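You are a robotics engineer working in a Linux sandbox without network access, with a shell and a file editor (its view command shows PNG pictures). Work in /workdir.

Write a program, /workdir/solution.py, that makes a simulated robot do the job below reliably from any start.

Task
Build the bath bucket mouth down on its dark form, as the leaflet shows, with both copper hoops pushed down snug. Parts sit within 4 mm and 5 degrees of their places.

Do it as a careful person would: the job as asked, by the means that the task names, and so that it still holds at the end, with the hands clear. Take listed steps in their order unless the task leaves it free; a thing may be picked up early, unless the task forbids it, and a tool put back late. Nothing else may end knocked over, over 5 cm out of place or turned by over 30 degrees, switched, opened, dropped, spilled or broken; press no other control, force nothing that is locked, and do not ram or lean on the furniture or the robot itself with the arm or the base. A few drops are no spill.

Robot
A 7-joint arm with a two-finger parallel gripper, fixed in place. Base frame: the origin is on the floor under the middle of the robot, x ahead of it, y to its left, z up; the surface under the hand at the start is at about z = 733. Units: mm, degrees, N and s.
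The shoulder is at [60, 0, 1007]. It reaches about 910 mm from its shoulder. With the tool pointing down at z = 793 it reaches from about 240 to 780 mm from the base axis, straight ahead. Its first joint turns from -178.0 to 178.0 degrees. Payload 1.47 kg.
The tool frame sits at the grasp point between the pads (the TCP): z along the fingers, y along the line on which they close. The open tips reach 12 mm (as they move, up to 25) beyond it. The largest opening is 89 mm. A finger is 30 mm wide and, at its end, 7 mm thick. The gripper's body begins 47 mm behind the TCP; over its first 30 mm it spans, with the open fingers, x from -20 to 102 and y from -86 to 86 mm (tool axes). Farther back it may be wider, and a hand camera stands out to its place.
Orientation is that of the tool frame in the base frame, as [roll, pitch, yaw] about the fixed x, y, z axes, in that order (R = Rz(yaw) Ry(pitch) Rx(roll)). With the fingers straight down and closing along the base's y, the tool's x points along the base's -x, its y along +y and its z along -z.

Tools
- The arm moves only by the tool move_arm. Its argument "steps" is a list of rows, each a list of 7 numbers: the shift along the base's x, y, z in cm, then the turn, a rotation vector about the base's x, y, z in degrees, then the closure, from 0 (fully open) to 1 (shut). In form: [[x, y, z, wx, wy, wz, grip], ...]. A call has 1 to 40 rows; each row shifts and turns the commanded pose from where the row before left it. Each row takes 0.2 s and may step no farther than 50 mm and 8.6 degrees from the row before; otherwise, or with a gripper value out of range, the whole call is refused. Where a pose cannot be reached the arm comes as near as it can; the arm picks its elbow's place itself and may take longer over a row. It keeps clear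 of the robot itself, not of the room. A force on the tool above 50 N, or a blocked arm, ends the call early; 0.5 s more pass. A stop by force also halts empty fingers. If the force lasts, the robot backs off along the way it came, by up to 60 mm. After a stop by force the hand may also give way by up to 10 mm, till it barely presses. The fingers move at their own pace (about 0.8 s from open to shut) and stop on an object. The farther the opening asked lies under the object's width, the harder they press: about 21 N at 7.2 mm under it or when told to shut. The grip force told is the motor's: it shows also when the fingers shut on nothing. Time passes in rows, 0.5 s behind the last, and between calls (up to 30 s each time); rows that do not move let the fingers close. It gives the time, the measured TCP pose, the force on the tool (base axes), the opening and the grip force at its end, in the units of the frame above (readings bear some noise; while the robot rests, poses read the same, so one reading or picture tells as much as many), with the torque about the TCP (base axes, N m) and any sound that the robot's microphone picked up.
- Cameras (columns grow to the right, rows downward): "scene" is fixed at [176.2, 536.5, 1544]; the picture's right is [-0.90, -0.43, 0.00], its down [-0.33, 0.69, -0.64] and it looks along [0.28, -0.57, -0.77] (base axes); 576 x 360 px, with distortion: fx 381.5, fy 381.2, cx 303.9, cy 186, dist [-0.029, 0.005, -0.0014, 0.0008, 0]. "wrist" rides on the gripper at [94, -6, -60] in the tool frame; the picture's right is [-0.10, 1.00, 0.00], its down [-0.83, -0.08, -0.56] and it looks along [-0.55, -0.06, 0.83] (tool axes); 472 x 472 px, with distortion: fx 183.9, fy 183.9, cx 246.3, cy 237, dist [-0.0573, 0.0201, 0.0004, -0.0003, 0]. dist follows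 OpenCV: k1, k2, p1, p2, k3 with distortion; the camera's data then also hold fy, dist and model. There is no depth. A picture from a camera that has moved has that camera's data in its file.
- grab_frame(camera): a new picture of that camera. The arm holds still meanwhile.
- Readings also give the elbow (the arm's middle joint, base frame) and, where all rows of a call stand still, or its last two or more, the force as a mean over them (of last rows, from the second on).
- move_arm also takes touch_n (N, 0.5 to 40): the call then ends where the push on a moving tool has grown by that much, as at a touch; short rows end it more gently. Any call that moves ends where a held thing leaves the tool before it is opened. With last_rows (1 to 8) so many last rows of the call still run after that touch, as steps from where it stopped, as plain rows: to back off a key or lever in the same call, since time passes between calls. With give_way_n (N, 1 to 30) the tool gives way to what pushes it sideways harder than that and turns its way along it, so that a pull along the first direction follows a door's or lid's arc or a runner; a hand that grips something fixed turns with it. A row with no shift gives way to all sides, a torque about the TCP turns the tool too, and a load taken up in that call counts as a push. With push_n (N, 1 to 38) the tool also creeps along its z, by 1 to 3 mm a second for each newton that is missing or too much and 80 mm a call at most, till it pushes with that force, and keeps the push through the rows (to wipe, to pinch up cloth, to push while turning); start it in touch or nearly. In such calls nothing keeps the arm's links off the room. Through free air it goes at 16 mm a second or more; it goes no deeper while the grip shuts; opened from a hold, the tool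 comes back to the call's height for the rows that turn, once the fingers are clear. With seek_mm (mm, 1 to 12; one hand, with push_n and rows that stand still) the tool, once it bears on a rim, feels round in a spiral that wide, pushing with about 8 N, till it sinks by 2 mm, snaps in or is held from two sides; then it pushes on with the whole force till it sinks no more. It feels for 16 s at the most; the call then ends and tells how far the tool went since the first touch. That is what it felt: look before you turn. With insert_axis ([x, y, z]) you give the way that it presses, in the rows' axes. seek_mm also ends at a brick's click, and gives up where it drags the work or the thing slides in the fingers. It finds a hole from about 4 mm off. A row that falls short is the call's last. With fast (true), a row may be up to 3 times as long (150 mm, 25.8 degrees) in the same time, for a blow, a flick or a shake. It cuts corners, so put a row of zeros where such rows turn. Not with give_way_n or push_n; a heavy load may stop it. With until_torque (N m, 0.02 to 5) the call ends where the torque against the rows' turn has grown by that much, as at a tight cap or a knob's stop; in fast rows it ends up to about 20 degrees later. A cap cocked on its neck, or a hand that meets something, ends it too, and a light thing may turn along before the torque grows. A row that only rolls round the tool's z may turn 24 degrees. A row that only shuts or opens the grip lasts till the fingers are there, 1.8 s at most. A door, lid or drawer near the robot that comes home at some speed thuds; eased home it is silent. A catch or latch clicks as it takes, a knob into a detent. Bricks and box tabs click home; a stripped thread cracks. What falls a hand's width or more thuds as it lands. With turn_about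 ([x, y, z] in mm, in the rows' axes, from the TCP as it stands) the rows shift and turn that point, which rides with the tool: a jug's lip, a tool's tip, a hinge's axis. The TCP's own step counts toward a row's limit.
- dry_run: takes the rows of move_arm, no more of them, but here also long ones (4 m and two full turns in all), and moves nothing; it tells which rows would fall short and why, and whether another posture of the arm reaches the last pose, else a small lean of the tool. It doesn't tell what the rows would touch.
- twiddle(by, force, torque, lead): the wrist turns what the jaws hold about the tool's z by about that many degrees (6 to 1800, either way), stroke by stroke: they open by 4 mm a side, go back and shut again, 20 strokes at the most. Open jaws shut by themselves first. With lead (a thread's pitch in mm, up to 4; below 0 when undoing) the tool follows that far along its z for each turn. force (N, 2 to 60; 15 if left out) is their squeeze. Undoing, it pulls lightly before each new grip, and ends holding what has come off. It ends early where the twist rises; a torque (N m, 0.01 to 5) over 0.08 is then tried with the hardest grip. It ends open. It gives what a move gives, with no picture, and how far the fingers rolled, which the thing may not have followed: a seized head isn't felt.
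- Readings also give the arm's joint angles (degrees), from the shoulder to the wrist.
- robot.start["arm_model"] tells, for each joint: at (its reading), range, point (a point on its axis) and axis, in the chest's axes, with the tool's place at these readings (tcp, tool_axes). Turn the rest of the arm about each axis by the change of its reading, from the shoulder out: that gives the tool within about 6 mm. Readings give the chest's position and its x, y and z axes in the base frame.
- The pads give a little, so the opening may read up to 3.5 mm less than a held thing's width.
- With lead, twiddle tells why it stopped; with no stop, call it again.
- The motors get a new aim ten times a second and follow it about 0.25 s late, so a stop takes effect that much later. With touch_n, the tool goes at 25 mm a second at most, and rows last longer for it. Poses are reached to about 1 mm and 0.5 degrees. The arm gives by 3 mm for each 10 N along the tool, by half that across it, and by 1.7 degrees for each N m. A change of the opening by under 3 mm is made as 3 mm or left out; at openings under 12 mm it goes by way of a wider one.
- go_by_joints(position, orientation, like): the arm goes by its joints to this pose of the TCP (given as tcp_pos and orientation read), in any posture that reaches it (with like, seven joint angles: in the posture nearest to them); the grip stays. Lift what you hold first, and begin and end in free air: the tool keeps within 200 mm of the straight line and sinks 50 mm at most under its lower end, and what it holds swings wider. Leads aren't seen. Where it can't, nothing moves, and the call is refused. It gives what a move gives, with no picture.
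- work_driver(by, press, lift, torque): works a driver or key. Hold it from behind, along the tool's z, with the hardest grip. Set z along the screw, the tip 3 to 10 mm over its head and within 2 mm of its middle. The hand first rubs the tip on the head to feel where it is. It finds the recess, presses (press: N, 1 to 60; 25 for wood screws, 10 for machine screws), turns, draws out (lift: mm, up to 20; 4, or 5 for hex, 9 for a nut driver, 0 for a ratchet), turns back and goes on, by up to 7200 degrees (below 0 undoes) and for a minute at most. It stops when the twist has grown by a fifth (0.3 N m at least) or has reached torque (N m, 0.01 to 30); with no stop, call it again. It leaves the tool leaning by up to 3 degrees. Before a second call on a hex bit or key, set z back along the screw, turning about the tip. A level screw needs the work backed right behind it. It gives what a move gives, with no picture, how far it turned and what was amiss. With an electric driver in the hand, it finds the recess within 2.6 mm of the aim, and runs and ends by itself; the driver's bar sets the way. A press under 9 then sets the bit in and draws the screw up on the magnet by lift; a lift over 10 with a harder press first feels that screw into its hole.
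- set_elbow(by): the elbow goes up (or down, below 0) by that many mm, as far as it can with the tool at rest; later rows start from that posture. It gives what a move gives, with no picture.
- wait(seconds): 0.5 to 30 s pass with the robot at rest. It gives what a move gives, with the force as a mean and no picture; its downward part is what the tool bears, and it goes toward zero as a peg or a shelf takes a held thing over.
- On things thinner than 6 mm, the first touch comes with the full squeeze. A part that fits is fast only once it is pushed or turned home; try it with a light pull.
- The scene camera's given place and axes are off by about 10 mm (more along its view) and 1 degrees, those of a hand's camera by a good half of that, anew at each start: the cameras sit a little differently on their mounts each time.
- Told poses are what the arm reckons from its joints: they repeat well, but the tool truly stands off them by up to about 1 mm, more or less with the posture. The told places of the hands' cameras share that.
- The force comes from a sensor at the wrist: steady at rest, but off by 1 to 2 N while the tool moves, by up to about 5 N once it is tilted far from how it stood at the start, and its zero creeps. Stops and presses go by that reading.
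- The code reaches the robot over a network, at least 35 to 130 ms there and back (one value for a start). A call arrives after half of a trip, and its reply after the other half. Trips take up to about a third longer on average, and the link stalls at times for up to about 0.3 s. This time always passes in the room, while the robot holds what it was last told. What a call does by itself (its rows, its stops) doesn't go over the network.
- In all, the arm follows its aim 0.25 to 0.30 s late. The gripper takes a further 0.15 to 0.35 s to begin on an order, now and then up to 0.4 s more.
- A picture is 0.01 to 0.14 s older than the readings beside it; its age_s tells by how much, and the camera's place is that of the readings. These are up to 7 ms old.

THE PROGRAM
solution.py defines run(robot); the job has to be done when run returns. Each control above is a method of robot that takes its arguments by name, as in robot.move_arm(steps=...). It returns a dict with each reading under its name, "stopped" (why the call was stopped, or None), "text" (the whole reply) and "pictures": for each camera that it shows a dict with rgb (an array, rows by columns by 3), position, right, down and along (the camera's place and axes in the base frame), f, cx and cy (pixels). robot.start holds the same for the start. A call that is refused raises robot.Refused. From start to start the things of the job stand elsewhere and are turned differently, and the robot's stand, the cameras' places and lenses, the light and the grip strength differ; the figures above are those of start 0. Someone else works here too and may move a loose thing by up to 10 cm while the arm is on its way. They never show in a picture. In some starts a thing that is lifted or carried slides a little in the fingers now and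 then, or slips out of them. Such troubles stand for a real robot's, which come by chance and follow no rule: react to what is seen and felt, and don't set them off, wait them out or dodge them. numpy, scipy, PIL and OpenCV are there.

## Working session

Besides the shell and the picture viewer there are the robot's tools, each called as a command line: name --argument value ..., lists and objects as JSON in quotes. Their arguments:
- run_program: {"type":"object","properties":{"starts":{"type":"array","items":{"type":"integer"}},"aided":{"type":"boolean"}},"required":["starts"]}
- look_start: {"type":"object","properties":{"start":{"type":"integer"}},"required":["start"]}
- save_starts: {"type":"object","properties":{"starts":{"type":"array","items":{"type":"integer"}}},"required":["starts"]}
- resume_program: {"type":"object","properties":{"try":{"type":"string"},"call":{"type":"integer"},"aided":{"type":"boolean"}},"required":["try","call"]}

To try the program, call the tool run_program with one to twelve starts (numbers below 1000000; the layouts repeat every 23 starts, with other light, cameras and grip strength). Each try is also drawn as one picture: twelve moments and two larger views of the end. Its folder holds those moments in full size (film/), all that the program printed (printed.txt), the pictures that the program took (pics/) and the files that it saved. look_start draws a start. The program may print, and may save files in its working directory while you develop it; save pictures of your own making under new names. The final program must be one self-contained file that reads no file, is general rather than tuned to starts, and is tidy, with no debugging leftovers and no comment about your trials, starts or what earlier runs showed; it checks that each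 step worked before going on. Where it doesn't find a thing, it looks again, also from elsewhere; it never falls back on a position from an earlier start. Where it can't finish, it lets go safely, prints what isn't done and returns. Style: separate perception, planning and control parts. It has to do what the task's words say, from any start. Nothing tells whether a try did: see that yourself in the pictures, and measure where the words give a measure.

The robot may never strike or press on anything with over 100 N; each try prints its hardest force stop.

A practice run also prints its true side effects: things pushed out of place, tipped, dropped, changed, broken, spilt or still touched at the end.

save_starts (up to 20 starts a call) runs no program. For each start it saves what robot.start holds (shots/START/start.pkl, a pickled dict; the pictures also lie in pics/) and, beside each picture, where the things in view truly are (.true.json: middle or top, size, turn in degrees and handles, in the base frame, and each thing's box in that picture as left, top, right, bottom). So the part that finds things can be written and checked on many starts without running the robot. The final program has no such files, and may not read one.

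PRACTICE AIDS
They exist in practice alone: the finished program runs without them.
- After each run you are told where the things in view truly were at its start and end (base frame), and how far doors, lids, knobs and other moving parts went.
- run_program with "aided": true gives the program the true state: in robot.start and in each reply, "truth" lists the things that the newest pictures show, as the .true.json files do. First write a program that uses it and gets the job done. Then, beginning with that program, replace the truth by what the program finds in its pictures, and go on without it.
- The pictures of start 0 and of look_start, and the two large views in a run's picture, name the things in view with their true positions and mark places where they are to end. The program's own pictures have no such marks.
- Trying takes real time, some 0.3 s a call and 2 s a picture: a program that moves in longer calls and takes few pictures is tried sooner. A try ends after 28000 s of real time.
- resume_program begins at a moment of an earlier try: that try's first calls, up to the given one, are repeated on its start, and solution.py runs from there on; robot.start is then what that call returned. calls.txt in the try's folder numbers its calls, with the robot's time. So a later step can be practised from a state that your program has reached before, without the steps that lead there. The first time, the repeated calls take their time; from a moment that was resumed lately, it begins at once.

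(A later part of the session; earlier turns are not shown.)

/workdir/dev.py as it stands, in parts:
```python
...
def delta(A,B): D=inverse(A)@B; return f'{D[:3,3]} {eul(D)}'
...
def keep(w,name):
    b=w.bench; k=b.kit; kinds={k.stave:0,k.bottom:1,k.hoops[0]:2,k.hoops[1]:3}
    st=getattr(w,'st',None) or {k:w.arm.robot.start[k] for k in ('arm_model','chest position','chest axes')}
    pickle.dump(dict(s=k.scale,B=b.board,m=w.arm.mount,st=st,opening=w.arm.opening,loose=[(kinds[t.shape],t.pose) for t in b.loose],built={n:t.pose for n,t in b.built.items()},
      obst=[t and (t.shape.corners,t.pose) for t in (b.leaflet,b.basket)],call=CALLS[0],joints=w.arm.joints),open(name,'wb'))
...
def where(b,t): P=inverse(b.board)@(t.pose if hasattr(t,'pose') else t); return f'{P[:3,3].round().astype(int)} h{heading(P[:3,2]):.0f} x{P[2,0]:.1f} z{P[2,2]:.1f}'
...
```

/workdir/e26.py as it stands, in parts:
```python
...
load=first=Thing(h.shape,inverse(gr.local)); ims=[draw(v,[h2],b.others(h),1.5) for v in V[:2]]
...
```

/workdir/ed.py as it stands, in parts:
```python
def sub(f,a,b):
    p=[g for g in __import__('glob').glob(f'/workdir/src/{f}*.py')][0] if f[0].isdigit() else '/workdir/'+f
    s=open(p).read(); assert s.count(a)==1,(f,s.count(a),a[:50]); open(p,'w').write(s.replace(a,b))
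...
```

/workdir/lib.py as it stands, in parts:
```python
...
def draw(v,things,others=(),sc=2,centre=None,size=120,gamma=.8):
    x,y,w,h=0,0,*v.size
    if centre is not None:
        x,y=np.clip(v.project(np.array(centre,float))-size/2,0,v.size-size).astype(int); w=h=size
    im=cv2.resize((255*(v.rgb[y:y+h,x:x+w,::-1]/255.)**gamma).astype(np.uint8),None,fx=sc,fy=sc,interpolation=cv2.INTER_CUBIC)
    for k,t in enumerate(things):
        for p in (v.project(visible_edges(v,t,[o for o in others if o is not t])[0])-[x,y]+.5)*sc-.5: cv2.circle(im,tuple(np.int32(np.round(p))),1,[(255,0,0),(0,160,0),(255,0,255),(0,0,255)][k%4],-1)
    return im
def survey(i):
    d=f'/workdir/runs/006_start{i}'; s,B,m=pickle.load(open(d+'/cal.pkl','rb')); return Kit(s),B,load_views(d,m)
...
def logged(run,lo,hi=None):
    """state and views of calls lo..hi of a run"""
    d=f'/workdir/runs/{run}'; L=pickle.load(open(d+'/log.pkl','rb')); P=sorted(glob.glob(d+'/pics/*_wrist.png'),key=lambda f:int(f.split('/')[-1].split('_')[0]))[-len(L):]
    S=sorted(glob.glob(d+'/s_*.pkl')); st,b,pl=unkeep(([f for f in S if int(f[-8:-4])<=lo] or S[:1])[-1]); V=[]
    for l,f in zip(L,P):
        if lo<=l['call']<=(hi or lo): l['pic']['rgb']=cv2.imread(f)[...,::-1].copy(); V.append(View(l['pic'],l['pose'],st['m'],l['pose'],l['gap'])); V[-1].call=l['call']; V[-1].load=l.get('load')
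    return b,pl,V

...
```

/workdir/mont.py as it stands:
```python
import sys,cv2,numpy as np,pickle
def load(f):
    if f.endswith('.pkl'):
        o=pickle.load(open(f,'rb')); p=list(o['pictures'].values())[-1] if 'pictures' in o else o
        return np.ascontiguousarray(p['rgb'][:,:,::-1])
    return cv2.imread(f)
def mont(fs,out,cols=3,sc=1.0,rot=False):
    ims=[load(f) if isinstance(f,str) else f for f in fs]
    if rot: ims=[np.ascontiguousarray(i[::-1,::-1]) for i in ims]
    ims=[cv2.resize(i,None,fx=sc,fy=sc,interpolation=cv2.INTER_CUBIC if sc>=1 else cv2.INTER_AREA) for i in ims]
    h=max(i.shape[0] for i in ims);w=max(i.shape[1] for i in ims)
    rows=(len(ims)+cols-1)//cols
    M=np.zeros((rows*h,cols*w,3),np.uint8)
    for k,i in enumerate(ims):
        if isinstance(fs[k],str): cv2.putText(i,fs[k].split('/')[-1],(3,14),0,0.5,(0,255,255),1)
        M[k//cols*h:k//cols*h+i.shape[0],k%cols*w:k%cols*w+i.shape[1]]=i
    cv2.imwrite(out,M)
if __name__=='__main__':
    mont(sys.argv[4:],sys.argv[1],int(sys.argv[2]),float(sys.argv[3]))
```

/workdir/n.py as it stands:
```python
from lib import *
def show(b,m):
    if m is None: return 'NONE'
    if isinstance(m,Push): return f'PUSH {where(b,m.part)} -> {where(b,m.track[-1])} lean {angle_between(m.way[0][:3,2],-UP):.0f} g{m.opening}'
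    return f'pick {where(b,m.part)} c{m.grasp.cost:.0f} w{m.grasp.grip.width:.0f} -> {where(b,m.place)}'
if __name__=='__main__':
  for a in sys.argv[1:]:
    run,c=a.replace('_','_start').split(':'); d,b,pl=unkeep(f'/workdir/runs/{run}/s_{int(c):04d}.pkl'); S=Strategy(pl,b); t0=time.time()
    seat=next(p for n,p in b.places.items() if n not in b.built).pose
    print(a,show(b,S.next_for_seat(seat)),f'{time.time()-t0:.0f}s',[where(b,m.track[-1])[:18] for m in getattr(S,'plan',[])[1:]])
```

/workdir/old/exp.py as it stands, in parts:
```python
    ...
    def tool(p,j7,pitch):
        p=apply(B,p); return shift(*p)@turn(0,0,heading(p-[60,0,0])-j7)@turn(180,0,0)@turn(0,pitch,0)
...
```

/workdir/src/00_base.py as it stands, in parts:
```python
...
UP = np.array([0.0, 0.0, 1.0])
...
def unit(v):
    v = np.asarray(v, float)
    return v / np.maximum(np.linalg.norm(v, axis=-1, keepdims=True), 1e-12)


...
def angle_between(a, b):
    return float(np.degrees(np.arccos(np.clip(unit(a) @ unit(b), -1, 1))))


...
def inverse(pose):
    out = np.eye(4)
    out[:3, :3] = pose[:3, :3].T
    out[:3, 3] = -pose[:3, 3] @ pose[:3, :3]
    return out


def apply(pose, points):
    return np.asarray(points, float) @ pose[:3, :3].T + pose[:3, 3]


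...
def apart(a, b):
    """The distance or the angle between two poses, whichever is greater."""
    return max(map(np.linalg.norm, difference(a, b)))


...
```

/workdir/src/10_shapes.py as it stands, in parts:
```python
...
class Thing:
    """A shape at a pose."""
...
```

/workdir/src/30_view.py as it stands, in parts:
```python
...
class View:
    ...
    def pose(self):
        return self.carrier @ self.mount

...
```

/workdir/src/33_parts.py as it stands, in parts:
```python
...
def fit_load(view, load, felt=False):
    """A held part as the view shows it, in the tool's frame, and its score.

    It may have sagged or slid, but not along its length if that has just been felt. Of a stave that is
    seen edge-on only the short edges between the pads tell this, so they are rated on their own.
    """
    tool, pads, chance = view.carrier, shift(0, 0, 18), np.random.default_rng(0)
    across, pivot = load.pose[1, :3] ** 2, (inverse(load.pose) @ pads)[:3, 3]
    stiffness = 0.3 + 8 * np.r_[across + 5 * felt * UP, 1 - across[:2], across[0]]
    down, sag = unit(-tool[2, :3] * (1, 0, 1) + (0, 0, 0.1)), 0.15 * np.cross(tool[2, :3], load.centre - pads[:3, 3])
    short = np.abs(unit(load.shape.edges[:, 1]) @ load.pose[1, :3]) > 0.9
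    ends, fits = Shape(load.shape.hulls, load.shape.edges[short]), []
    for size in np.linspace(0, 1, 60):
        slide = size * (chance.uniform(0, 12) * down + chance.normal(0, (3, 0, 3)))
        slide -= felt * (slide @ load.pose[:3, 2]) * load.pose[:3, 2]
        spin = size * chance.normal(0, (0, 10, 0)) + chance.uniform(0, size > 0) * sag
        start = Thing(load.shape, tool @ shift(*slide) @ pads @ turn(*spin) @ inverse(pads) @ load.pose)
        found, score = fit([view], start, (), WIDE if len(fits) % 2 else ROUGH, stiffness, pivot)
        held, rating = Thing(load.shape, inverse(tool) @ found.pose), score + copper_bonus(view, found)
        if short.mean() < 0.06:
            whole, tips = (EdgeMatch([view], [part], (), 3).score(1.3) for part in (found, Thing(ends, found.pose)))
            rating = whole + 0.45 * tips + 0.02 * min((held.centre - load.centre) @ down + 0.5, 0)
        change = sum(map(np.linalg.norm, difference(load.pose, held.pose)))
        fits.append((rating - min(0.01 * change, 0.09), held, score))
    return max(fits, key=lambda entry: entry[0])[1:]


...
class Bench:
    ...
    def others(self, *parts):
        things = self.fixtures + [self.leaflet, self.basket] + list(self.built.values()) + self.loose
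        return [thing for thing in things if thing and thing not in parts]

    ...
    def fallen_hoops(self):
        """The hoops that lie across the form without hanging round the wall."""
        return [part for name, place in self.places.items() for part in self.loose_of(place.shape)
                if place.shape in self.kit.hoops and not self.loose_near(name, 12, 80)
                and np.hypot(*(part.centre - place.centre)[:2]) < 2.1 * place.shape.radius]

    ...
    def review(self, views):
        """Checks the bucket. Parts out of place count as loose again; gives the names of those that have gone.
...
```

```bash
cd /workdir && cat src/41_grips.py; cat e26.py; cat e21.py; cat ed.py; cat lib.py
```

```text
# ======================================================================================
# Planning: grips
# ======================================================================================

# In the part's frame, `local` is the tool's pose at the deepest and `give` how far it may stay short.
Grip = collections.namedtuple("Grip", "cost local give width")
# `pose` is the tool's pose on the part, `before` the one that it comes from, `cramp` the room that it lacks.
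Grasp = collections.namedtuple("Grasp", "cost cramp grip pose before opening")

BOTTOM_DEPTH = 20.0
HOOP_DEPTH = 8.0
SIDE_BITE = 7.0


def pinch(cost, tips, width, give):
    """The grip whose fingertips are at this pose."""
    return Grip(cost, tips @ shift(0, 0, -fingertip(width)), -give * tips[:3, 2], width)


def face_grips(kit):
    """Grips on the two faces of a stave's narrow end, which stands clear of the bucket's bottom."""
    for tilt, flip in itertools.product((0, 10, -10, 20, -20, 30, -30), (90, -90)):
        depth = 13.5 * kit.scale - 15 * abs(np.sin(np.radians(tilt)))
        tips = shift(0, 0, kit.stave_length / 2 - depth) @ turn(180 + tilt, 0, 0) @ turn(0, 0, flip)
        yield pinch(abs(tilt), tips, kit.stave_thickness, 3)


def edge_grips(kit):
    """Grips on a stave's faces from any side, for one that has come to rest on an edge."""
    for tilt, along, flip in itertools.product(range(-165, 181, 15), (36, 20, 0, -20, -36), (90, -90)):
        tips = shift(0, 0, along) @ turn(180 + tilt, 0, 0) @ turn(0, 0, flip) @ shift(0, 0, 3)
        if kit.stave.hulls[0].distance(apply(tips, [(-16, 0, -44), (16, 0, -44)])).min() > 0:
            yield pinch(10 + 8 * abs(np.sin(np.radians(tilt))), tips, kit.stave_thickness, 9)


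def side_grip(kit, face, tilt, along, flip, roll, skew):
    """A grip across a stave's width, from over one face (1: round, -1: flat).

    The tool leans towards the narrow end by the tilt and sideways by the roll, and is askew over the face by the skew.
    """
    sine, cosine, sense = abs(np.sin(np.radians(tilt))) + 1e-6, np.cos(np.radians(tilt)), np.copysign(1, tilt)
    behind, ahead = 4 * sine / cosine, min(4 * cosine / sine, 30)
    corner = np.array([2.1 * kit.scale - face * SIDE_BITE, 0, along + sense * (ahead - behind) / 2])
    tips = frame(corner + 15 * np.array([face * sine, 0, -sense * cosine]), (-face * cosine, 0, -sense * sine),
                 y=(0, flip, 0)) @ turn(roll, 0, 0)
    tips = shift(0, 0, along) @ turn(skew, 0, 0) @ shift(0, 0, -along) @ tips
    width = kit.stave_width(along) + abs(skew) / 8
    give = SIDE_BITE - 2 - face * width / 2 * abs(np.radians(roll))
    cost = abs(tilt) / 5 + abs(along) / 5 + 4 * abs(roll) + 1.65 * abs(skew)
    return pinch(cost, tips, width, 0)._replace(give=np.array([face * give, 0, 0]))


def side_grips(kit, stave, tilts, alongs, skews=(0,)):
    faces = [face for face in (1, -1) if face * stave.pose[2, 0] > -0.3]
    ways = itertools.product(faces, tilts, alongs, (1, -1), (0, 4, -4, 8, -8), skews)
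    return [side_grip(kit, *way) for way in ways]


def bottom_grips(kit):
    """Grips on the bottom's faces, over the side that its x axis points to."""
    return [pinch(0, frame((kit.bottom_apothem - BOTTOM_DEPTH, 0, 0), (-1, 0, 0), y=flip * UP),
                  kit.bottom_thickness, 1) for flip in (1, -1)]


def hoop_grips(kit, hoop, tilts):
    """Grips on a hoop's wall, on the side that its x axis points to."""
    radius = kit.hoop_radii[kit.hoops.index(hoop.shape)] - 0.6
    for tilt, flip in itertools.product(tilts, (90, -90)):
        depth = HOOP_DEPTH * (1 - abs(np.sin(np.radians(tilt))))
        tips = shift(radius, 0, kit.hoop_height / 2 - depth) @ turn(180 + tilt, 0, 0) @ turn(0, 0, flip)
        yield pinch(abs(tilt) / 5, tips, kit.hoop_wall + 2, 2)


def deepest(planner, space, part, grip):
    """The tool's pose in this grip, as deep as there is room for, and by how much room is lacking.

    The pose is None if that is too shallow.
    """
    give, short = part.pose[:3, :3] @ grip.give, 0.0
    while short <= np.linalg.norm(give):
        pose = moved(part.pose @ grip.local, short * unit(give))
        room = planner.room(space, pose, grip.width, limit=1.5)
        if room > -0.7:
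            return pose, short + 1.5 - room
        short -= room + 0.5
    return None, short


def grasps(planner, space, part, grips):
    """Those of the grips that the arm can reach and the hand has room for."""
    for grip in grips:
        pose = part.pose @ grip.local
        if pose[2, 2] > -0.3 or not planner.arm_is_clear(space, planner.kinematics.posture(pose)):
            continue
        pose, cramp = deepest(planner, space, part, grip)
        if pose is None:
            continue
        for spare, before in itertools.product((14, 9, 5), (pose @ shift(0, 0, -28), moved(pose, 28 * UP))):
            if (planner.is_clear(space, [pose, before], grip.width + spare + 2, margin=-0.3, step=6)
                    and planner.kinematics.follow([before, pose, moved(pose, LIFT * UP)]) is not None):
                yield Grasp(grip.cost + (14 - spare) ** 2 / 5, cramp, grip, pose, before, grip.width + spare)
                break


@functools.cache
def pushers(depth):
    """For pushing along x at an upper edge in the origin: openings, tool poses and the widths that touch.

    The tips reach below the edge by the depth. The most upright come first, and those last that overhang it
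    so far that they may ride over it.
    """
    steep, shallow = [], []
    leans = [(0, 0)] + list(itertools.product((10, 20, 27, 34, 41, 48), range(0, 360, 20)))
    fingers = {gap: np.vstack([box(*ranges, spacing=0.4).edges[:, 0] for ranges in hand_boxes(gap)[0:6:5]])
               for gap in (0, 44)}
    for (lean, towards), gap, twist in itertools.product(leans, fingers, (90, -90, 0, 180, 50, -50, 130, -130)):
        pose = turn(*lean * level(towards)) @ turn(180, 0, 0) @ turn(0, 0, twist)
        x, y, z = apply(pose, fingers[gap]).T
        below, beside = z < z.min() + depth - 1.5, z < z.min() + depth + 0.5
        front = x[beside].max()
        touching = y[beside & (x > front - 1)]
        overhang = front - x[below].max()
        if overhang < 2.4 and np.ptp(touching) < 32 and np.ptp(x[beside]) < 34:
            pose = moved(pose, (-front, -touching.mean(), -z.min() - depth))
            (steep if overhang < 1.3 else shallow).append((gap, pose, np.ptp(touching)))
    return steep + shallow


from lib import *
from n import show
run='054_start125'
L=pickle.load(open(f'runs/{run}/log.pkl','rb'))
for l in L: l['gap']=3 if l['call'] in(1080,1083) else 17 if 1065<l['call']<1132 else 89
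pickle.dump(L,open(f'runs/{run}/log.pkl','wb'))
b,pl,V=logged(run,1069,1083); S=Strategy(pl,b); h=Thing(b.kit.hoops[0],b.board@shift(-58,271,b.kit.hoop_height/2))
h2,s=b.refit(V[:2],h); print('seen',s,where(b,h),where(b,h2))
g=V[1].carrier@shift(0,0,28); h2.pose=frame(h2.centre,h2.pose[:3,2],x=g[:3,3]-h2.centre)
gr=min(hoop_grips(b.kit,h2,[0]),key=lambda x:apart(h2.pose@x.local,g)); print('off',delta(g,h2.pose@gr.local))
load=first=Thing(h.shape,inverse(gr.local)); ims=[draw(v,[h2],b.others(h),1.5) for v in V[:2]]
for v in V[2:]:
    l,s=fit_load(v,load); t=Thing(l.shape,v.carrier@l.pose); print(v.call,round(s,2),delta(first.pose,l.pose),where(b,t),angle_between(t.pose[:3,2],UP),'tool',where(b,v.carrier),angle_between(v.carrier[:3,2],-UP)); ims.append(draw(v,[Thing(l.shape,v.carrier@first.pose),t],(),1.5)); load=l
mont(ims,'v/a.png',2)
from lib import *
from n import show
run,c=sys.argv[1].replace('_','_start').split(':'); c=int(c)
d,b,pl=unkeep(f'/workdir/runs/{run}/s_{c:04d}.pkl'); V=logged(run,c-63,c)[2]; e,b.loose=b.loose,[]; t0=time.time(); b.survey(V,e); print([where(b,t) for t in b.loose],time.time()-t0)
S=Strategy(pl,b)
for h in b.fallen_hoops():
    for f in (S.for_hoop,S.hoop_aside): m=f(h); print(show(b,m),m and (angle_between(m.grasp.pose[:3,2],-UP),m.lift))
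def sub(f,a,b):
    p=[g for g in __import__('glob').glob(f'/workdir/src/{f}*.py')][0] if f[0].isdigit() else '/workdir/'+f
    s=open(p).read(); assert s.count(a)==1,(f,s.count(a),a[:50]); open(p,'w').write(s.replace(a,b))
def between(f,a,b,new):
    p=[g for g in __import__('glob').glob(f'/workdir/src/{f}*.py')][0] if f[0].isdigit() else '/workdir/'+f
    s=open(p).read(); i=s.index(a); j=s.index(b,i+1) if b else len(s); open(p,'w').write(s[:i]+new+s[j:])
import os; os.environ['OPENBLAS_NUM_THREADS']='1'
import glob,pickle,sys,time
for _f in sorted(glob.glob('/workdir/src/*.py')): exec(compile(open(_f).read(),_f,'exec'))
from truth import truth
from mont import mont
np.set_printoptions(precision=2,suppress=True,linewidth=200); cv2.setNumThreads(1)
def load_views(d,mount=None,names=None):
    L=[l for l in pickle.load(open(f'{d}/log.pkl','rb')) if l['cam']=='wrist' and (names is None or l['name'] in names)]
    if mount is None:
        m=np.mean([inverse(l['pose'])@frame(l['pic']['position'],l['pic']['along'],x=l['pic']['right']) for l in L],0); mount=frame(m[:3,3],m[:3,2],x=m[:3,0])
    return [View(l['pic'],l['pose'],mount,l['pose'],l['gap']) for l in L]
def draw(v,things,others=(),sc=2,centre=None,size=120,gamma=.8):
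    x,y,w,h=0,0,*v.size
    if centre is not None:
        x,y=np.clip(v.project(np.array(centre,float))-size/2,0,v.size-size).astype(int); w=h=size
    im=cv2.resize((255*(v.rgb[y:y+h,x:x+w,::-1]/255.)**gamma).astype(np.uint8),None,fx=sc,fy=sc,interpolation=cv2.INTER_CUBIC)
    for k,t in enumerate(things):
        for p in (v.project(visible_edges(v,t,[o for o in others if o is not t])[0])-[x,y]+.5)*sc-.5: cv2.circle(im,tuple(np.int32(np.round(p))),1,[(255,0,0),(0,160,0),(255,0,255),(0,0,255)][k%4],-1)
    return im
def survey(i):
    d=f'/workdir/runs/006_start{i}'; s,B,m=pickle.load(open(d+'/cal.pkl','rb')); return Kit(s),B,load_views(d,m)
SUR=[0,1,2,4,5,6,8,10,12,16,22]
def eul(T): return Rotation.from_matrix(T[:3,:3]).as_euler('xyz',degrees=True)
def top(bench,extra=(),sc=.75,org=(330,620),size=(560,1080)):
    im=np.full((int(size[0]*sc),int(size[1]*sc),3),30,np.uint8); Bi=inverse(bench.board)
    def pix(P): P=apply(Bi,P); return np.int32(np.c_[(org[1]-P[:,1])*sc,(org[0]-P[:,0])*sc]*16)
    for ts,c in ((bench.fixtures[1:],(110,110,110)),([t for t in (bench.leaflet,bench.basket) if t],(0,0,255)),(bench.built.values(),(0,200,0)),(bench.loose,(0,220,255)),(extra,(255,200,0))):
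        for t in ts:
            for h in t.shape.hulls: cv2.polylines(im,[cv2.convexHull(pix(apply(t.pose,h.corners)))],True,c,1,cv2.LINE_AA,4)
            if t.shape is bench.kit.stave and abs(t.pose[2,2])<.9: cv2.circle(im,tuple(int(x) for x in pix(apply(t.pose,[(0,0,40)]))[0]//16),4,c,-1 if t.pose[2,0]>0 else 1)
    return im
def report(bench,T):
    out=[]
    for t in bench.loose:
        name={bench.kit.stave:'stave',bench.kit.bottom:'bottom',bench.kit.hoops[0]:'large',bench.kit.hoops[1]:'small'}[t.shape]
        c=[x for x in T if name in x['name']]
        x=min(c,key=lambda x:np.linalg.norm(x['centre']-t.centre)) if c else dict(centre=[0,0,0],tilt=0); e=np.linalg.norm(x['centre']-t.centre)
        tl=angle_between((t.pose@turn(0,LEAN,0))[:3,2],UP)
        if name!='stave': out.append(f'{name}:{t.score:.2f}:{e:.1f}')
        elif e>3 or abs(tl-x['tilt'])>2 or t.score<.65: out.append(f'!{t.score:.2f}:{e:.1f}:{x["tilt"]}/{tl:.0f}')
    return f'{len(bench.loose_of(bench.kit.stave))}/{sum("stave" in x["name"] for x in T)} '+' '.join(out)
exec(compile(open('/workdir/dev.py').read(),'dev.py','exec'))
def state(i): return unkeep(f'/workdir/runs/{"006" if i in SUR else "014"}_start{i}/state.pkl')
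def rundir(i): return f'/workdir/runs/{"006" if i in SUR else "014"}_start{i}'
def views_of(i,d): return load_views(rundir(i),d['m'])[-17:] if i not in SUR else load_views(rundir(i),d['m'])

def logged(run,lo,hi=None):
    """state and views of calls lo..hi of a run"""
    d=f'/workdir/runs/{run}'; L=pickle.load(open(d+'/log.pkl','rb')); P=sorted(glob.glob(d+'/pics/*_wrist.png'),key=lambda f:int(f.split('/')[-1].split('_')[0]))[-len(L):]
    S=sorted(glob.glob(d+'/s_*.pkl')); st,b,pl=unkeep(([f for f in S if int(f[-8:-4])<=lo] or S[:1])[-1]); V=[]
    for l,f in zip(L,P):
        if lo<=l['call']<=(hi or lo): l['pic']['rgb']=cv2.imread(f)[...,::-1].copy(); V.append(View(l['pic'],l['pose'],st['m'],l['pose'],l['gap'])); V[-1].call=l['call']; V[-1].load=l.get('load')
    return b,pl,V

def loadcase(e):
    pic=dict(e['pic']); pic['rgb']=cv2.imdecode(pic['rgb'],1); v=View(pic,e['carrier'],e['mount'],e['carrier'],10); v.free=np.unpackbits(e['free']).reshape(472,472)
    k=Kit(e['s']); return v,Thing(k.stave,e['load']),k
```

```bash
cd /workdir && python - <<'E'
from ed import *
sub('33',"""    down, sag = unit(-tool[2, :3] * (1, 0, 1) + (0, 0, 0.1)), 0.15 * np.cross(tool[2, :3], load.centre - pads[:3, 3])
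""","""    down, lever = unit(-tool[2, :3] * (1, 0, 1) + (0, 0, 0.1)), np.cross(tool[2, :3], load.centre - pads[:3, 3])
    sag = lever * max(0.15, np.linalg.norm(lever) / 280)
""")
E
time python e26.py
```

```text
seen 0.5746073443822552 [-58 271   8] h0 x0.0 z1.0 [-59 272   8] h65 x-0.0 z1.0
off [ 0.  -0.4 -1. ] [-0.7 -1.3 -1.4]
1080 0.63 [  9.6   1.4 -37.3] [ -1.  -21.   -0.3] [ -4  -9 162] h57 x0.4 z0.9 21.120290407121203 tool [-49 -84 224] h-152 x0.0 z-1.0 0.05372457787246487
1083 0.28 [  9.6   2.2 -36.6] [ -3.3 -20.6  -0.4] [ -1  -3 127] h43 x0.3 z1.0 17.589032278488254 tool [-48 -81 182] h82 x0.0 z-1.0 4.019653578061115
real	0m1.796s
user	0m1.695s
sys	0m0.072s
```

View /workdir/v/a.png

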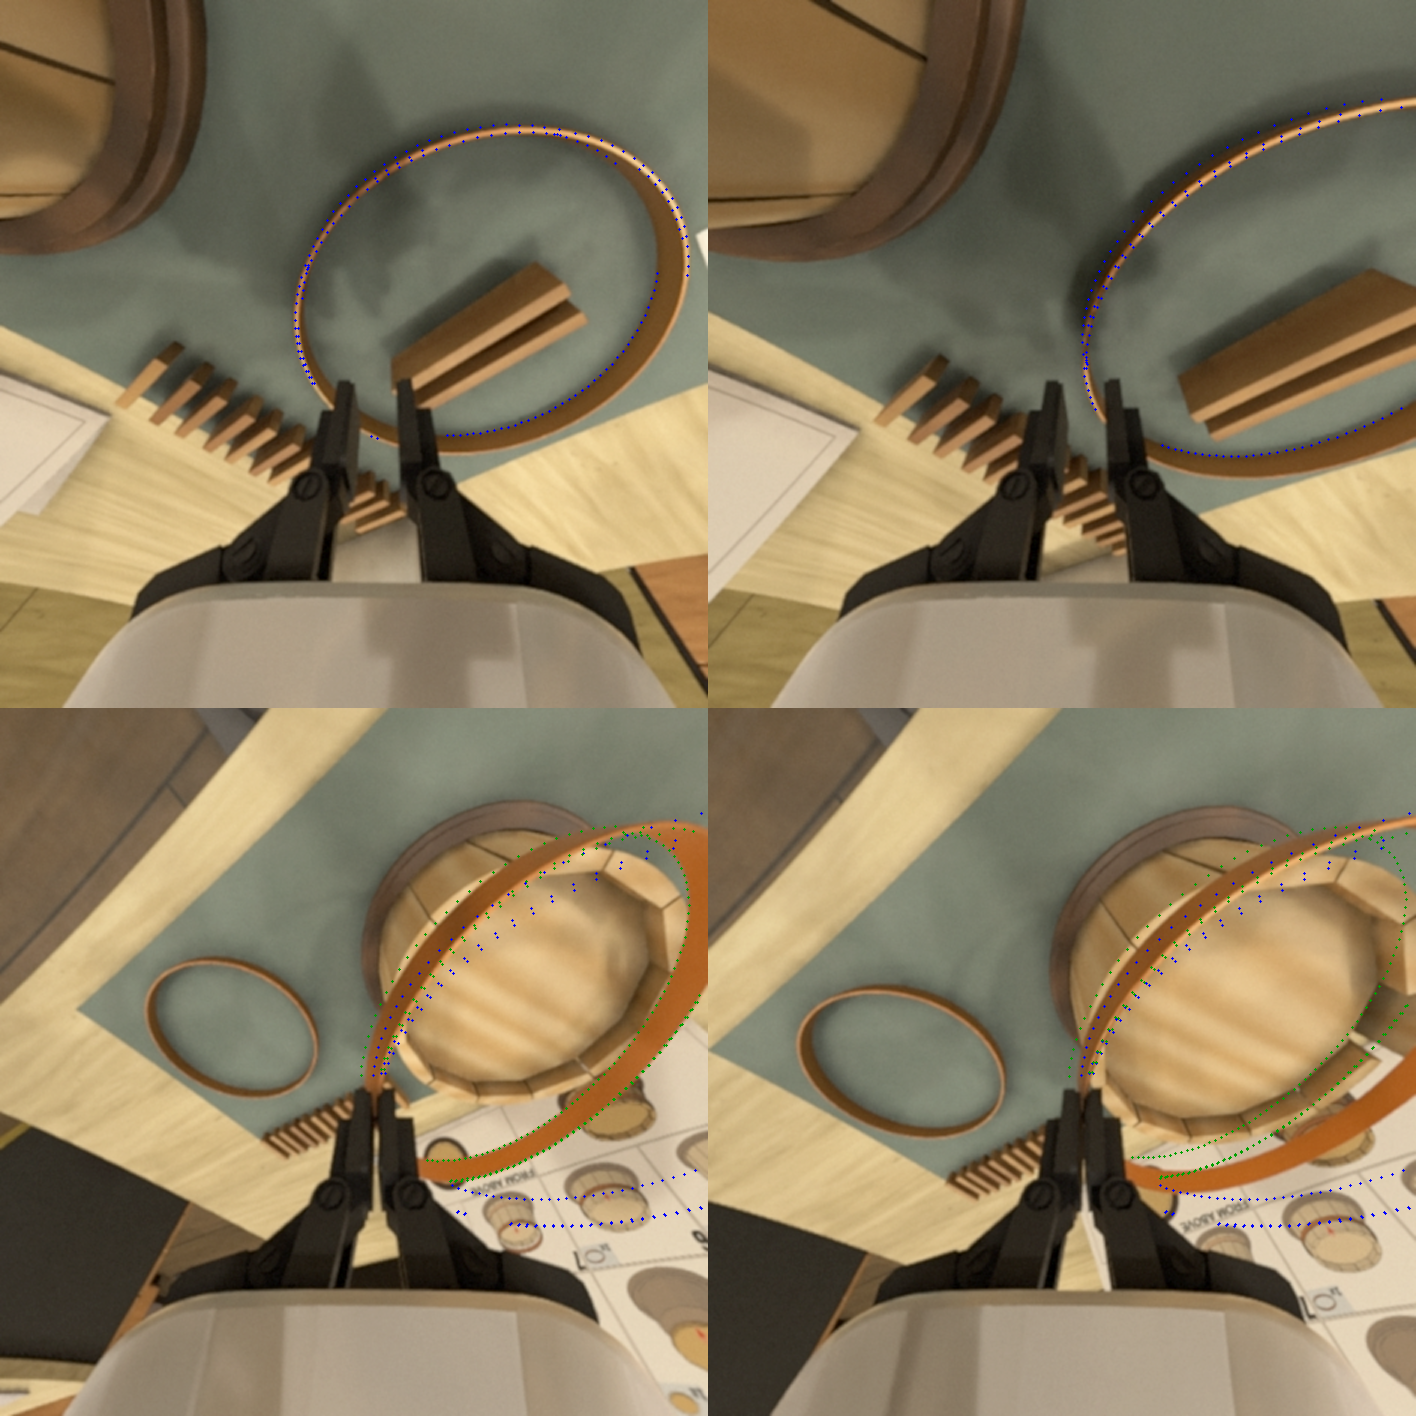

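```bash
cd /workdir && sed -n 85,217p src/40_space.py; cat src/50_arm.py; cat dev.py x1.py build.sh
```

```text
    def sweep(self, start, goal):
        """The joints and the tool's poses on the way as all joints turn evenly."""
        count = int(np.abs((goal - start) * [3, 3, 2, 3, 2, 2, 1]).max() / 10) + 3
        return [(joints, self.forward(joints)[0]) for joints in np.linspace(start, goal, count)]

    def forearm(self, joints):
        """Points along the middle of the arm from the elbow to the wrist, whose motor stands out to one side."""
        tool, points, axes = self.forward(joints)
        wrist = [points[5] - 35 * axes[5], apply(tool, [0, 0, -self.wrist_depth])]
        return np.vstack([np.linspace(points[3], points[5], 8), wrist])


class Hand:
    """The shape of the gripper with its camera and wrist."""

    def __init__(self, camera):
        x, y, z = camera
        self.fixed = [((20, x + 20), (y - 22, y + 22), (z - 50, z + 13)), ((-40, 40), (-40, 40), (-290, -175))]
        self.shapes = {}

    def at(self, pose, gap):
        gap = round(gap)
        if gap not in self.shapes:
            boxes = [box(*ranges, spacing=40) for ranges in hand_boxes(gap) + self.fixed]
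            self.shapes[gap] = sum(boxes[1:], boxes[0])
        return Thing(self.shapes[gap], pose)


class Space:
    """The things that a move has to keep clear of."""

    def __init__(self, things):
        self.things = list(things)
        self.centres = np.array([thing.centre for thing in self.things])
        self.radii = np.array([thing.shape.radius for thing in self.things])
        self.cloud = np.vstack([apply(thing.pose, thing.shape.edges[:, 0]) for thing in self.things])

    def clearance(self, body, limit=10.0):
        """The room between a body and the things, up to the limit."""
        near = np.linalg.norm(self.centres - body.centre, axis=1) < self.radii + body.shape.radius + limit
        corners = body.corners
        return min([body.distance(self.cloud, limit).min()]
                   + [self.things[k].distance(corners, limit).min() for k in np.flatnonzero(near)])

    def distance(self, points, limit=10.0):
        return min(thing.distance(points, limit).min() for thing in self.things)


class Planner:
    """Checks moves for reach and clearance. A load is a thing whose pose is given in the tool's frame."""

    def __init__(self, start, camera):
        self.kinematics, self.hand = Kinematics(start), Hand(camera)

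    def downward(self, point, twist, pitch=0.0):
        """The tool pointing down at a point, its camera turned by the twist from the far side."""
        return (shift(*point) @ turn(0, 0, self.kinematics.bearing(point) - twist) @ turn(180, 0, 0)
                @ turn(0, pitch, 0))

    def room(self, space, pose, gap, load=None, limit=10.0):
        bodies = [self.hand.at(pose, gap)] + ([Thing(load.shape, pose @ load.pose)] if load else [])
        return min(space.clearance(body, limit) for body in bodies)

    def is_clear(self, space, poses, gap, load=None, margin=2.0, step=15.0):
        """Whether straight moves through the poses keep the margin."""
        way = [poses[0]] + [pose for a, b in zip(poses, poses[1:]) for pose in between(a, b, step, 10)]
        return all(self.room(space, pose, gap, load, margin + 1) >= margin for pose in way)

    def arm_is_clear(self, space, joints):
        return joints is not None and space.distance(self.kinematics.forearm(joints), ARM_RADIUS) >= ARM_RADIUS

    def upright(self, space, tips, across):
        """The shut hand pointing down with its tips at a point, and the fingers' width along a direction."""
        for x in (across, -across):
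            pose = frame(tips + fingertip(0) * UP, -UP, x=x)
            joints = self.kinematics.follow([moved(pose, LIFT * UP), pose])
            if self.room(space, pose, 0) > 0 and self.arm_is_clear(space, joints):
                return pose
        raise Trouble("the fingers have no room to push")

    def can_hover(self, space, pose):
        """Whether the open hand can be at this pose with room to spare."""
        return (self.room(space, pose, WIDE_OPEN, limit=25) > 22
                and self.arm_is_clear(space, self.kinematics.posture(pose)))

    def ascent(self, space, pose, joints, gap, load=None):
        """Poses, with their joints, that lead up from a pose: straight up where they can, else aside or turning."""
        kinematics, margin = self.kinematics, self.room(space, pose, gap, load, 6.0) - 1.5
        for _ in range(30):
            here, spare = pose[:3, 3], min(kinematics.slack(joints) - 0.1, SPARE)
            inward = -level(kinematics.bearing(here))
            easing = 6 * unit(difference(pose, self.downward(here, 0.9 * joints[6]))[1])
            for share, spin in itertools.product((0, 0.3, -0.3, 0.8, -0.8, 3, -3), (0 * UP, easing)):
                goal = moved(pose, 20 * unit(UP + share * inward), spin)
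                reached = kinematics.solve(goal, joints, spare=spare)
                if reached is not None and self.is_clear(space, between(pose, goal, 11, 10), gap, load, margin):
                    pose, joints = goal, reached
                    yield pose, joints
                    break
            else:
                return

    def stops(self, start, goal):
        """The joints at which a swing has to stop over so that the tool does not sag on its way."""
        first, middle, last = (self.kinematics.forward(q)[0] for q in (start, (start + goal) / 2, goal))
        sag = (first[:3, 3] + last[:3, 3]) / 2 - middle[:3, 3]
        if sag[2] < 40 and np.linalg.norm(sag) < 170:
            return [goal]
        joints = self.kinematics.solve(moved(middle, max(sag[2], 0) * UP), (start + goal) / 2)
        joints = (start + goal) / 2 if joints is None else joints
        return self.stops(start, joints) + self.stops(joints, goal)

    def swing_is_clear(self, space, start, goal, gap, load):
        return all(self.room(space, pose, gap, load, 25) > 20 and self.arm_is_clear(space, joints)
                   for joints, pose in self.kinematics.sweep(start, goal))

    def route(self, space, start, joints, goal, gap, load):
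        """The poses to rise through, the joints to swing through, and the poses that lead down to the goal."""
        ways = [(start, joints)], [(goal, self.kinematics.posture(goal, LEAST_SPARE))]
        if ways[1][0][1] is not None and self.room(space, goal, gap, load) > -0.5:
            ascents = [self.ascent(space, *way[0], gap, load) for way in ways]
            for height in (max if load else min)(start[2, 3], goal[2, 3]) + np.arange(-5, 450, 20):
                for way, ascent in zip(ways, ascents):
                    while way[-1][0][2, 3] < height and (step := next(ascent, None)):
                        way.append(step)
                first, last = (way[-1][1] for way in ways)
                stops = self.stops(first, last)
                if all(self.swing_is_clear(space, *leg, gap, load) for leg in zip([first] + stops, stops)):
                    return [pose for pose, _ in ways[0][1:]], stops, [pose for pose, _ in reversed(ways[1])]
        raise Trouble("there is no free way to a pose")


# ======================================================================================
# Control: the arm
# ======================================================================================


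def camera_pose(picture):
    return frame(picture["position"], picture["along"], x=picture["right"])


class Arm:
    """Moves and readings. Each move starts from the measured pose, so errors do not add up."""

    def __init__(self, robot):
        self.robot = robot
        self.note(robot.start)
        self.opening = self.gap
        self.mount = inverse(self.pose) @ camera_pose(robot.start["pictures"]["wrist"])

    def note(self, reply):
        self.pose, self.joints = pose_of(reply), np.array(reply["joint angles"])
        self.gap, self.force = reply["finger_gap"], np.array(reply["force"])
        self.stopped = reply.get("stopped")

    def row(self, offset=(0, 0, 0), spin=(0, 0, 0)):
        closure = np.clip(1 - self.opening / WIDE_OPEN, 0, 1)
        return [float(value) for value in (*np.divide(offset, 10), *spin, closure)]

    def run_rows(self, rows, **options):
        for first in range(0, len(rows), 40):
            try:
                self.note(self.robot.move_arm(steps=rows[first:first + 40], **options))
            except self.robot.Refused as refusal:
                raise Trouble(f"a move was refused: {refusal}") from refusal
            if self.stopped:
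                break

    def rows_through(self, poses, step, step_angle=8.0):
        way = [self.pose]
        for pose in poses:
            way += between(way[-1], pose, step, step_angle)
        return [self.row(*difference(a, b)) for a, b in zip(way, way[1:])]

    def move(self, *poses, step=40.0):
        """Goes straight through the poses, so many mm a row."""
        self.run_rows(self.rows_through(poses, step) + [self.row()])
        if self.stopped:
            raise Trouble(f"a move was stopped: {self.stopped}")

    def move_by(self, offset, step=40.0):
        self.move(moved(self.pose, offset), step=step)

    def settle(self, pose, step=40.0):
        """Goes to the pose, and makes up for what it falls short by."""
        self.move(pose, step=step)
        offset, spin = difference(self.pose, pose)
        if np.linalg.norm(offset) > 0.3 or np.linalg.norm(spin) > 0.15:
            self.move(pose)
        if np.linalg.norm(difference(self.pose, pose)[0]) > 3:
            raise Trouble("the arm fell short of a pose")

    def touch(self, *poses, force, step=2.0):
        """Goes through the poses until the push has grown by the force. Tells how far short it stayed."""
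        self.run_rows(self.rows_through(poses, step), touch_n=float(force))
        return float(np.linalg.norm(difference(self.pose, poses[-1])[0]))

    def rest(self):
        """Holds still for a steady reading of the force."""
        self.run_rows([self.row()] * 2)
        return self.force

    def grip(self, opening):
        self.opening = opening
        self.run_rows([self.row()] * 2)

    def go_by_joints(self, pose, joints):
        """Goes to the pose in the posture of these joints. Tells whether the robot took that on."""
        angles = Rotation.from_matrix(pose[:3, :3]).as_euler("xyz", degrees=True)
        try:
            self.note(self.robot.go_by_joints(position=pose[:3, 3].tolist(), orientation=angles.tolist(),
                                              like=joints.tolist()))
        except self.robot.Refused:
            return False
        if self.stopped:
            raise Trouble(f"a move was stopped: {self.stopped}")
        return True

    def look(self):
        picture = self.robot.grab_frame(camera="wrist")["pictures"]["wrist"]
        return View(picture, self.pose, self.mount, self.pose, self.gap)


import pickle,os,traceback,time,glob
np.set_printoptions(precision=1,suppress=True,linewidth=200)
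RES='051_start104'; REV=[]; LOG=[]; FULL={}; CALLS=[0]; NOW=[0]
def say(*a):
    with open('trace.txt','a') as f: print(f'{CALLS[0]:4d} {NOW[0]:5.0f}',*[round(float(x),2) if isinstance(x,(float,np.floating)) else x for x in a],file=f)
def look(self,name=''):
    picture = self.robot.grab_frame(camera="wrist")["pictures"]["wrist"]
    LOG.append(dict(name=name,call=CALLS[0],cam='wrist',pic={k:v for k,v in picture.items() if k!='rgb'},pose=self.pose.copy(),gap=self.gap))
    return View(picture, self.pose, self.mount, self.pose, self.gap)
Arm.look=look
def eul(T): return Rotation.from_matrix(T[:3,:3]).as_euler('xyz',degrees=True)
def delta(A,B): D=inverse(A)@B; return f'{D[:3,3]} {eul(D)}'
class Counted:
    def __init__(s,r): s.r=r; s.start=r.start; s.Refused=r.Refused
    def __getattr__(s,n):
        def f(**k):
            CALLS[0]+=1; FULL[CALLS[0]]=[n,k]
            try: o=getattr(s.r,n)(**k)
            except s.Refused as e: CALLS[0]-=1; raise
            NOW[0]=o.get('time_s',NOW[0]); FULL[CALLS[0]].append({a:b for a,b in o.items() if a!='pictures'})
            if o.get('stopped') and 'touch_n' not in k: say('STOP',o['stopped'],o['force'])
            if o.get('sound') or 'thud' in o.get('text',''): say('SOUND',o.get('sound'))
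            return o
        return f
def keep(w,name):
    b=w.bench; k=b.kit; kinds={k.stave:0,k.bottom:1,k.hoops[0]:2,k.hoops[1]:3}
    st=getattr(w,'st',None) or {k:w.arm.robot.start[k] for k in ('arm_model','chest position','chest axes')}
    pickle.dump(dict(s=k.scale,B=b.board,m=w.arm.mount,st=st,opening=w.arm.opening,loose=[(kinds[t.shape],t.pose) for t in b.loose],built={n:t.pose for n,t in b.built.items()},
      obst=[t and (t.shape.corners,t.pose) for t in (b.leaflet,b.basket)],call=CALLS[0],joints=w.arm.joints),open(name,'wb'))
def unkeep(f):
    d=pickle.load(open(f,'rb')); k=Kit(d['s']); b=Bench(k,d['B']); sh=[k.stave,k.bottom,*k.hoops]
    b.loose=[Thing(sh[i],p) for i,p in d['loose']]; b.built={n:Thing(b.places[n].shape,p) for n,p in dict(d['built']).items()}
    b.leaflet,b.basket=[o and Thing(loft(*np.split(o[0],2),7),o[1]) for o in d['obst']]
    return d,b,Planner(d['st'],d['m'][:3,3])
def resume(robot):
    q=np.array(robot.start['joint angles']) if 'joint angles' in robot.start else None; r=robot.r.wait(seconds=0.5)
    fs=sorted(glob.glob(f'/workdir/runs/{RES}*/s_*.pkl'))[::-1]
    f=min(fs,key=lambda f:np.abs(pickle.load(open(f,'rb'))['joints']-r['joint angles']).max().round(1))
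    d,b,pl=unkeep(f); w=Builder.__new__(Builder); w.st=d['st']; CALLS[0]=d['call']+1; print('resumed',f[14:])
    a=w.arm=Arm.__new__(Arm); a.robot=robot; a.note(r); a.mount=d['m']; a.opening=d['opening']
    w.planner=pl; w.kinematics=pl.kinematics; w.bench=b; w.load=w.job=w.just_seen=None; w.strategy=Strategy(pl,b); w.find_bench=lambda:None
    return w
def spy(cls,name,after=None,before=None):
    g=globals(); old=getattr(cls,name) if cls else g[name]
    def new(*a,**k):
        if before: before(*a,**k)
        r=old(*a,**k)
        if after: after(r,*a,**k)
        return r
    setattr(cls,name,new) if cls else g.__setitem__(name,new)
def where(b,t): P=inverse(b.board)@(t.pose if hasattr(t,'pose') else t); return f'{P[:3,3].round().astype(int)} h{heading(P[:3,2]):.0f} x{P[2,0]:.1f} z{P[2,2]:.1f}'
def spies():
    spy(Builder,'step',before=lambda w,n:(keep(w,f's_{CALLS[0]:04d}.pkl'),say('STEP',n)))
    spy(Handler,'pick',lambda r,w,m:say(' picked',r,w.arm.gap,m.grasp.grip.width,w.arm.force),lambda w,m:say(' pick',where(w.bench,m.part),f'c{m.grasp.cost:.0f} ->',where(w.bench,m.place)))
    spy(Handler,'push',None,lambda w,m:say(' push',where(w.bench,m.part),'->',where(w.bench,m.track[-1]),f'lean {angle_between(m.way[0][:3,2],-UP):.0f} g{m.opening}'))
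    spy(Bench,'find_again',lambda r,b,V,t,*g:say('  seen',EdgeMatch(V,[r],b.others(r),2).score(),delta(t.pose,r.pose),where(b,r)))
    spy(Bench,'survey',lambda r,b,V,*e:say('survey',len(b.built),[where(b,t) for t in b.loose if not b.is_racked(t)],len(b.loose)))
    spy(None,'fit_load',lambda r,v,l,*f:(LOG[-1].update(load=l.pose,radius=l.shape.radius),say('  load',r[1],delta(l.pose,r[0].pose))))
    spy(Arm,'touch',lambda r,a,*p,**k:(a.stopped or r>1) and say('  touch',k['force'],r,a.force,(a.stopped or '')[:30]))
    spy(None,'find_band',lambda r,V,k,B,H:say('  band',r[1],'h %.1f'%((r[0][2,3]-B[2,3])-H[0]-14),eul(inverse(B)@r[0])[:2]))
    spy(Bench,'refit',lambda r,b,V,t,*g:t in b.built.values() and REV.append([r[1],*(inverse(t.pose)@r[0].pose)[:3,3]]))
    def rev(r,b,V):
        R=np.array(REV[::-1]+[[1,0,0,0]]*2*(len(REV)<2)); REV.clear(); say('  review',len(V),r,len(b.built),R[:,0].min(),'r',R[1:,1].mean(),'t',R[1:,2].mean(),'max',np.abs(R[:,1:]).max(0))
    spy(Bench,'review',rev)
    spy(None,'refind_board',lambda r,V,k,B:say('  board',delta(B,r)))
    spy(Trouble,'__init__',None,lambda s,m:say('TROUBLE',m))
def run(robot):
    robot=Counted(robot); spies()
    try:
        if robot.start.get('time_s',1)>0: w=resume(robot)
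        else: w=Builder(robot)
        main(w)
    except Exception as e: print('EXC',repr(e),[(f.name,f.lineno) for f in traceback.extract_tb(e.__traceback__)][-4:])
    finally: pickle.dump(LOG,open('log.pkl','wb')); pickle.dump(FULL,open('full.pkl','wb'))
def main(w):
    w.build(); w.withdraw(); print('missing',len(w.missing()))
def main(w):
    w.take_stock(); w.build(); w.withdraw(); print('missing',len(w.missing()))
#!/bin/bash
# build.sh [extra files]: src + extras -> solution.py
cd /workdir; cat src/*.py "$@" > solution.py; python3 -m py_compile solution.py && wc -l solution.py
```

```bash
cd /workdir && cat runs/054_start125/printed.txt; ls runs/054_start125; sed -n '1078,1092p' runs/054_start125/calls.txt | cut -c1-200; cat > e28.py <<'E'
from lib import *
from n import show
run='054_start125'
b,pl,V=logged(run,1087,1150); print(len(V),[ (b.kit.hoops.index(t.shape),where(b,t)) for t in b.loose],len(b.built))
near=V[-6:]; views=V[:-6]
e=[Thing(b.kit.hoops[1],t.pose) for t in b.loose if apply(inverse(b.board),t.centre)[1]<0]
b.loose=[]; t0=time.time()
print('gone',b.review(near),len(b.built),[(n) for n in b.places if n not in b.built]); 
for t in b.loose:
    p=min((p for p in b.places.values() if p.shape is t.shape),key=lambda p:apart(p.pose,t.pose)); print(where(b,t),delta(p.pose,t.pose))
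b.survey(views+near,e); print(time.time()-t0)
for t in b.loose:
    if t.shape in b.kit.hoops: print('hoop',b.kit.hoops.index(t.shape),where(b,t),angle_between(t.pose[:3,2],UP),t in b.fallen_hoops())
class W: pass
w=W(); w.bench=b; d=pickle.load(open(f'runs/{run}/s_1065.pkl','rb')); w.st=d['st']; w.arm=W(); w.arm.mount=d['m']; w.arm.opening=89; w.arm.joints=d['joints']; keep(w,'v/s125.pkl')
mont([draw(v,b.loose,b.others(),2.2,apply(b.board,(0,0,70)),260) for v in near],'v/a.png',3)
E
python e28.py
```

```text
Trouble: the part in the hand is not seen where it should be.
Trouble: a stave did not follow a push.
Trouble: the part in the hand is not seen where it should be.
Trouble: there is no way to grip a hoop.
Trouble: there is no way to grip a hoop.
Trouble: there is no way to grip a hoop.
Trouble: there is no way to grip a hoop.
Trouble: there is no way to grip a hoop.
Trouble: there is no way to grip a hoop.
Trouble: there is no way to grip a hoop.
Trouble: there is no way to grip a hoop.
Trouble: there is no way to grip a hoop.
Trouble: there is no way to grip a hoop.
Trouble: there is no way to grip a hoop.
Not in place: the bottom, stave 2, stave 3, stave 4, stave 6, stave 7, stave 8, stave 9, the large hoop, the small hoop.
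calls.txt
film
film.png
log.pkl
pics
printed.txt
s_1065.pkl
solution.py
1078 2082.8 s go_by_joints
1079 2083.9 s move_arm
1080 2084.1 s grab_frame
1081 2086.4 s move_arm
1082 2087.5 s move_arm
1083 2087.6 s grab_frame
1084 2092.2 s move_arm
1085 2093.7 s move_arm
1086 2095.3 s move_arm
1087 2096.9 s go_by_joints
1088 2098.0 s move_arm
1089 2098.1 s grab_frame
1090 2100.3 s go_by_joints
1091 2102.3 s move_arm
1092 2102.4 s grab_frame
21 [(1, '[-58 271  14] h-45 x-0.1 z1.0'), (0, '[ -66 -277    0] h-86 x-0.0 z1.0')] 13
gone ['stave 4', 'stave 3', 'stave 2'] 9 ['stave 2', 'stave 3', 'stave 4', 'stave 8', 'the large hoop', 'the small hoop']
[ 0  0 93] h-123 x0.2 z0.9 [ 0.  0. -1.] [ 16.2 -10.4  -1.5]
[ 0  0 93] h-123 x0.2 z0.9 [ 0.   0.  50.5] [ 16.2 -10.4  -1.5]
[79 43 64] h-145 x0.1 z1.0 [ 0.4 -4.1 -0.1] [ 0.5 -0.9  0.2]
40.497878313064575
hoop 1 [ 0  0 93] h-123 x0.2 z0.9 19.137659209004628 True
hoop 0 [ 0  0 93] h-123 x0.2 z0.9 19.137659209004628 True
```

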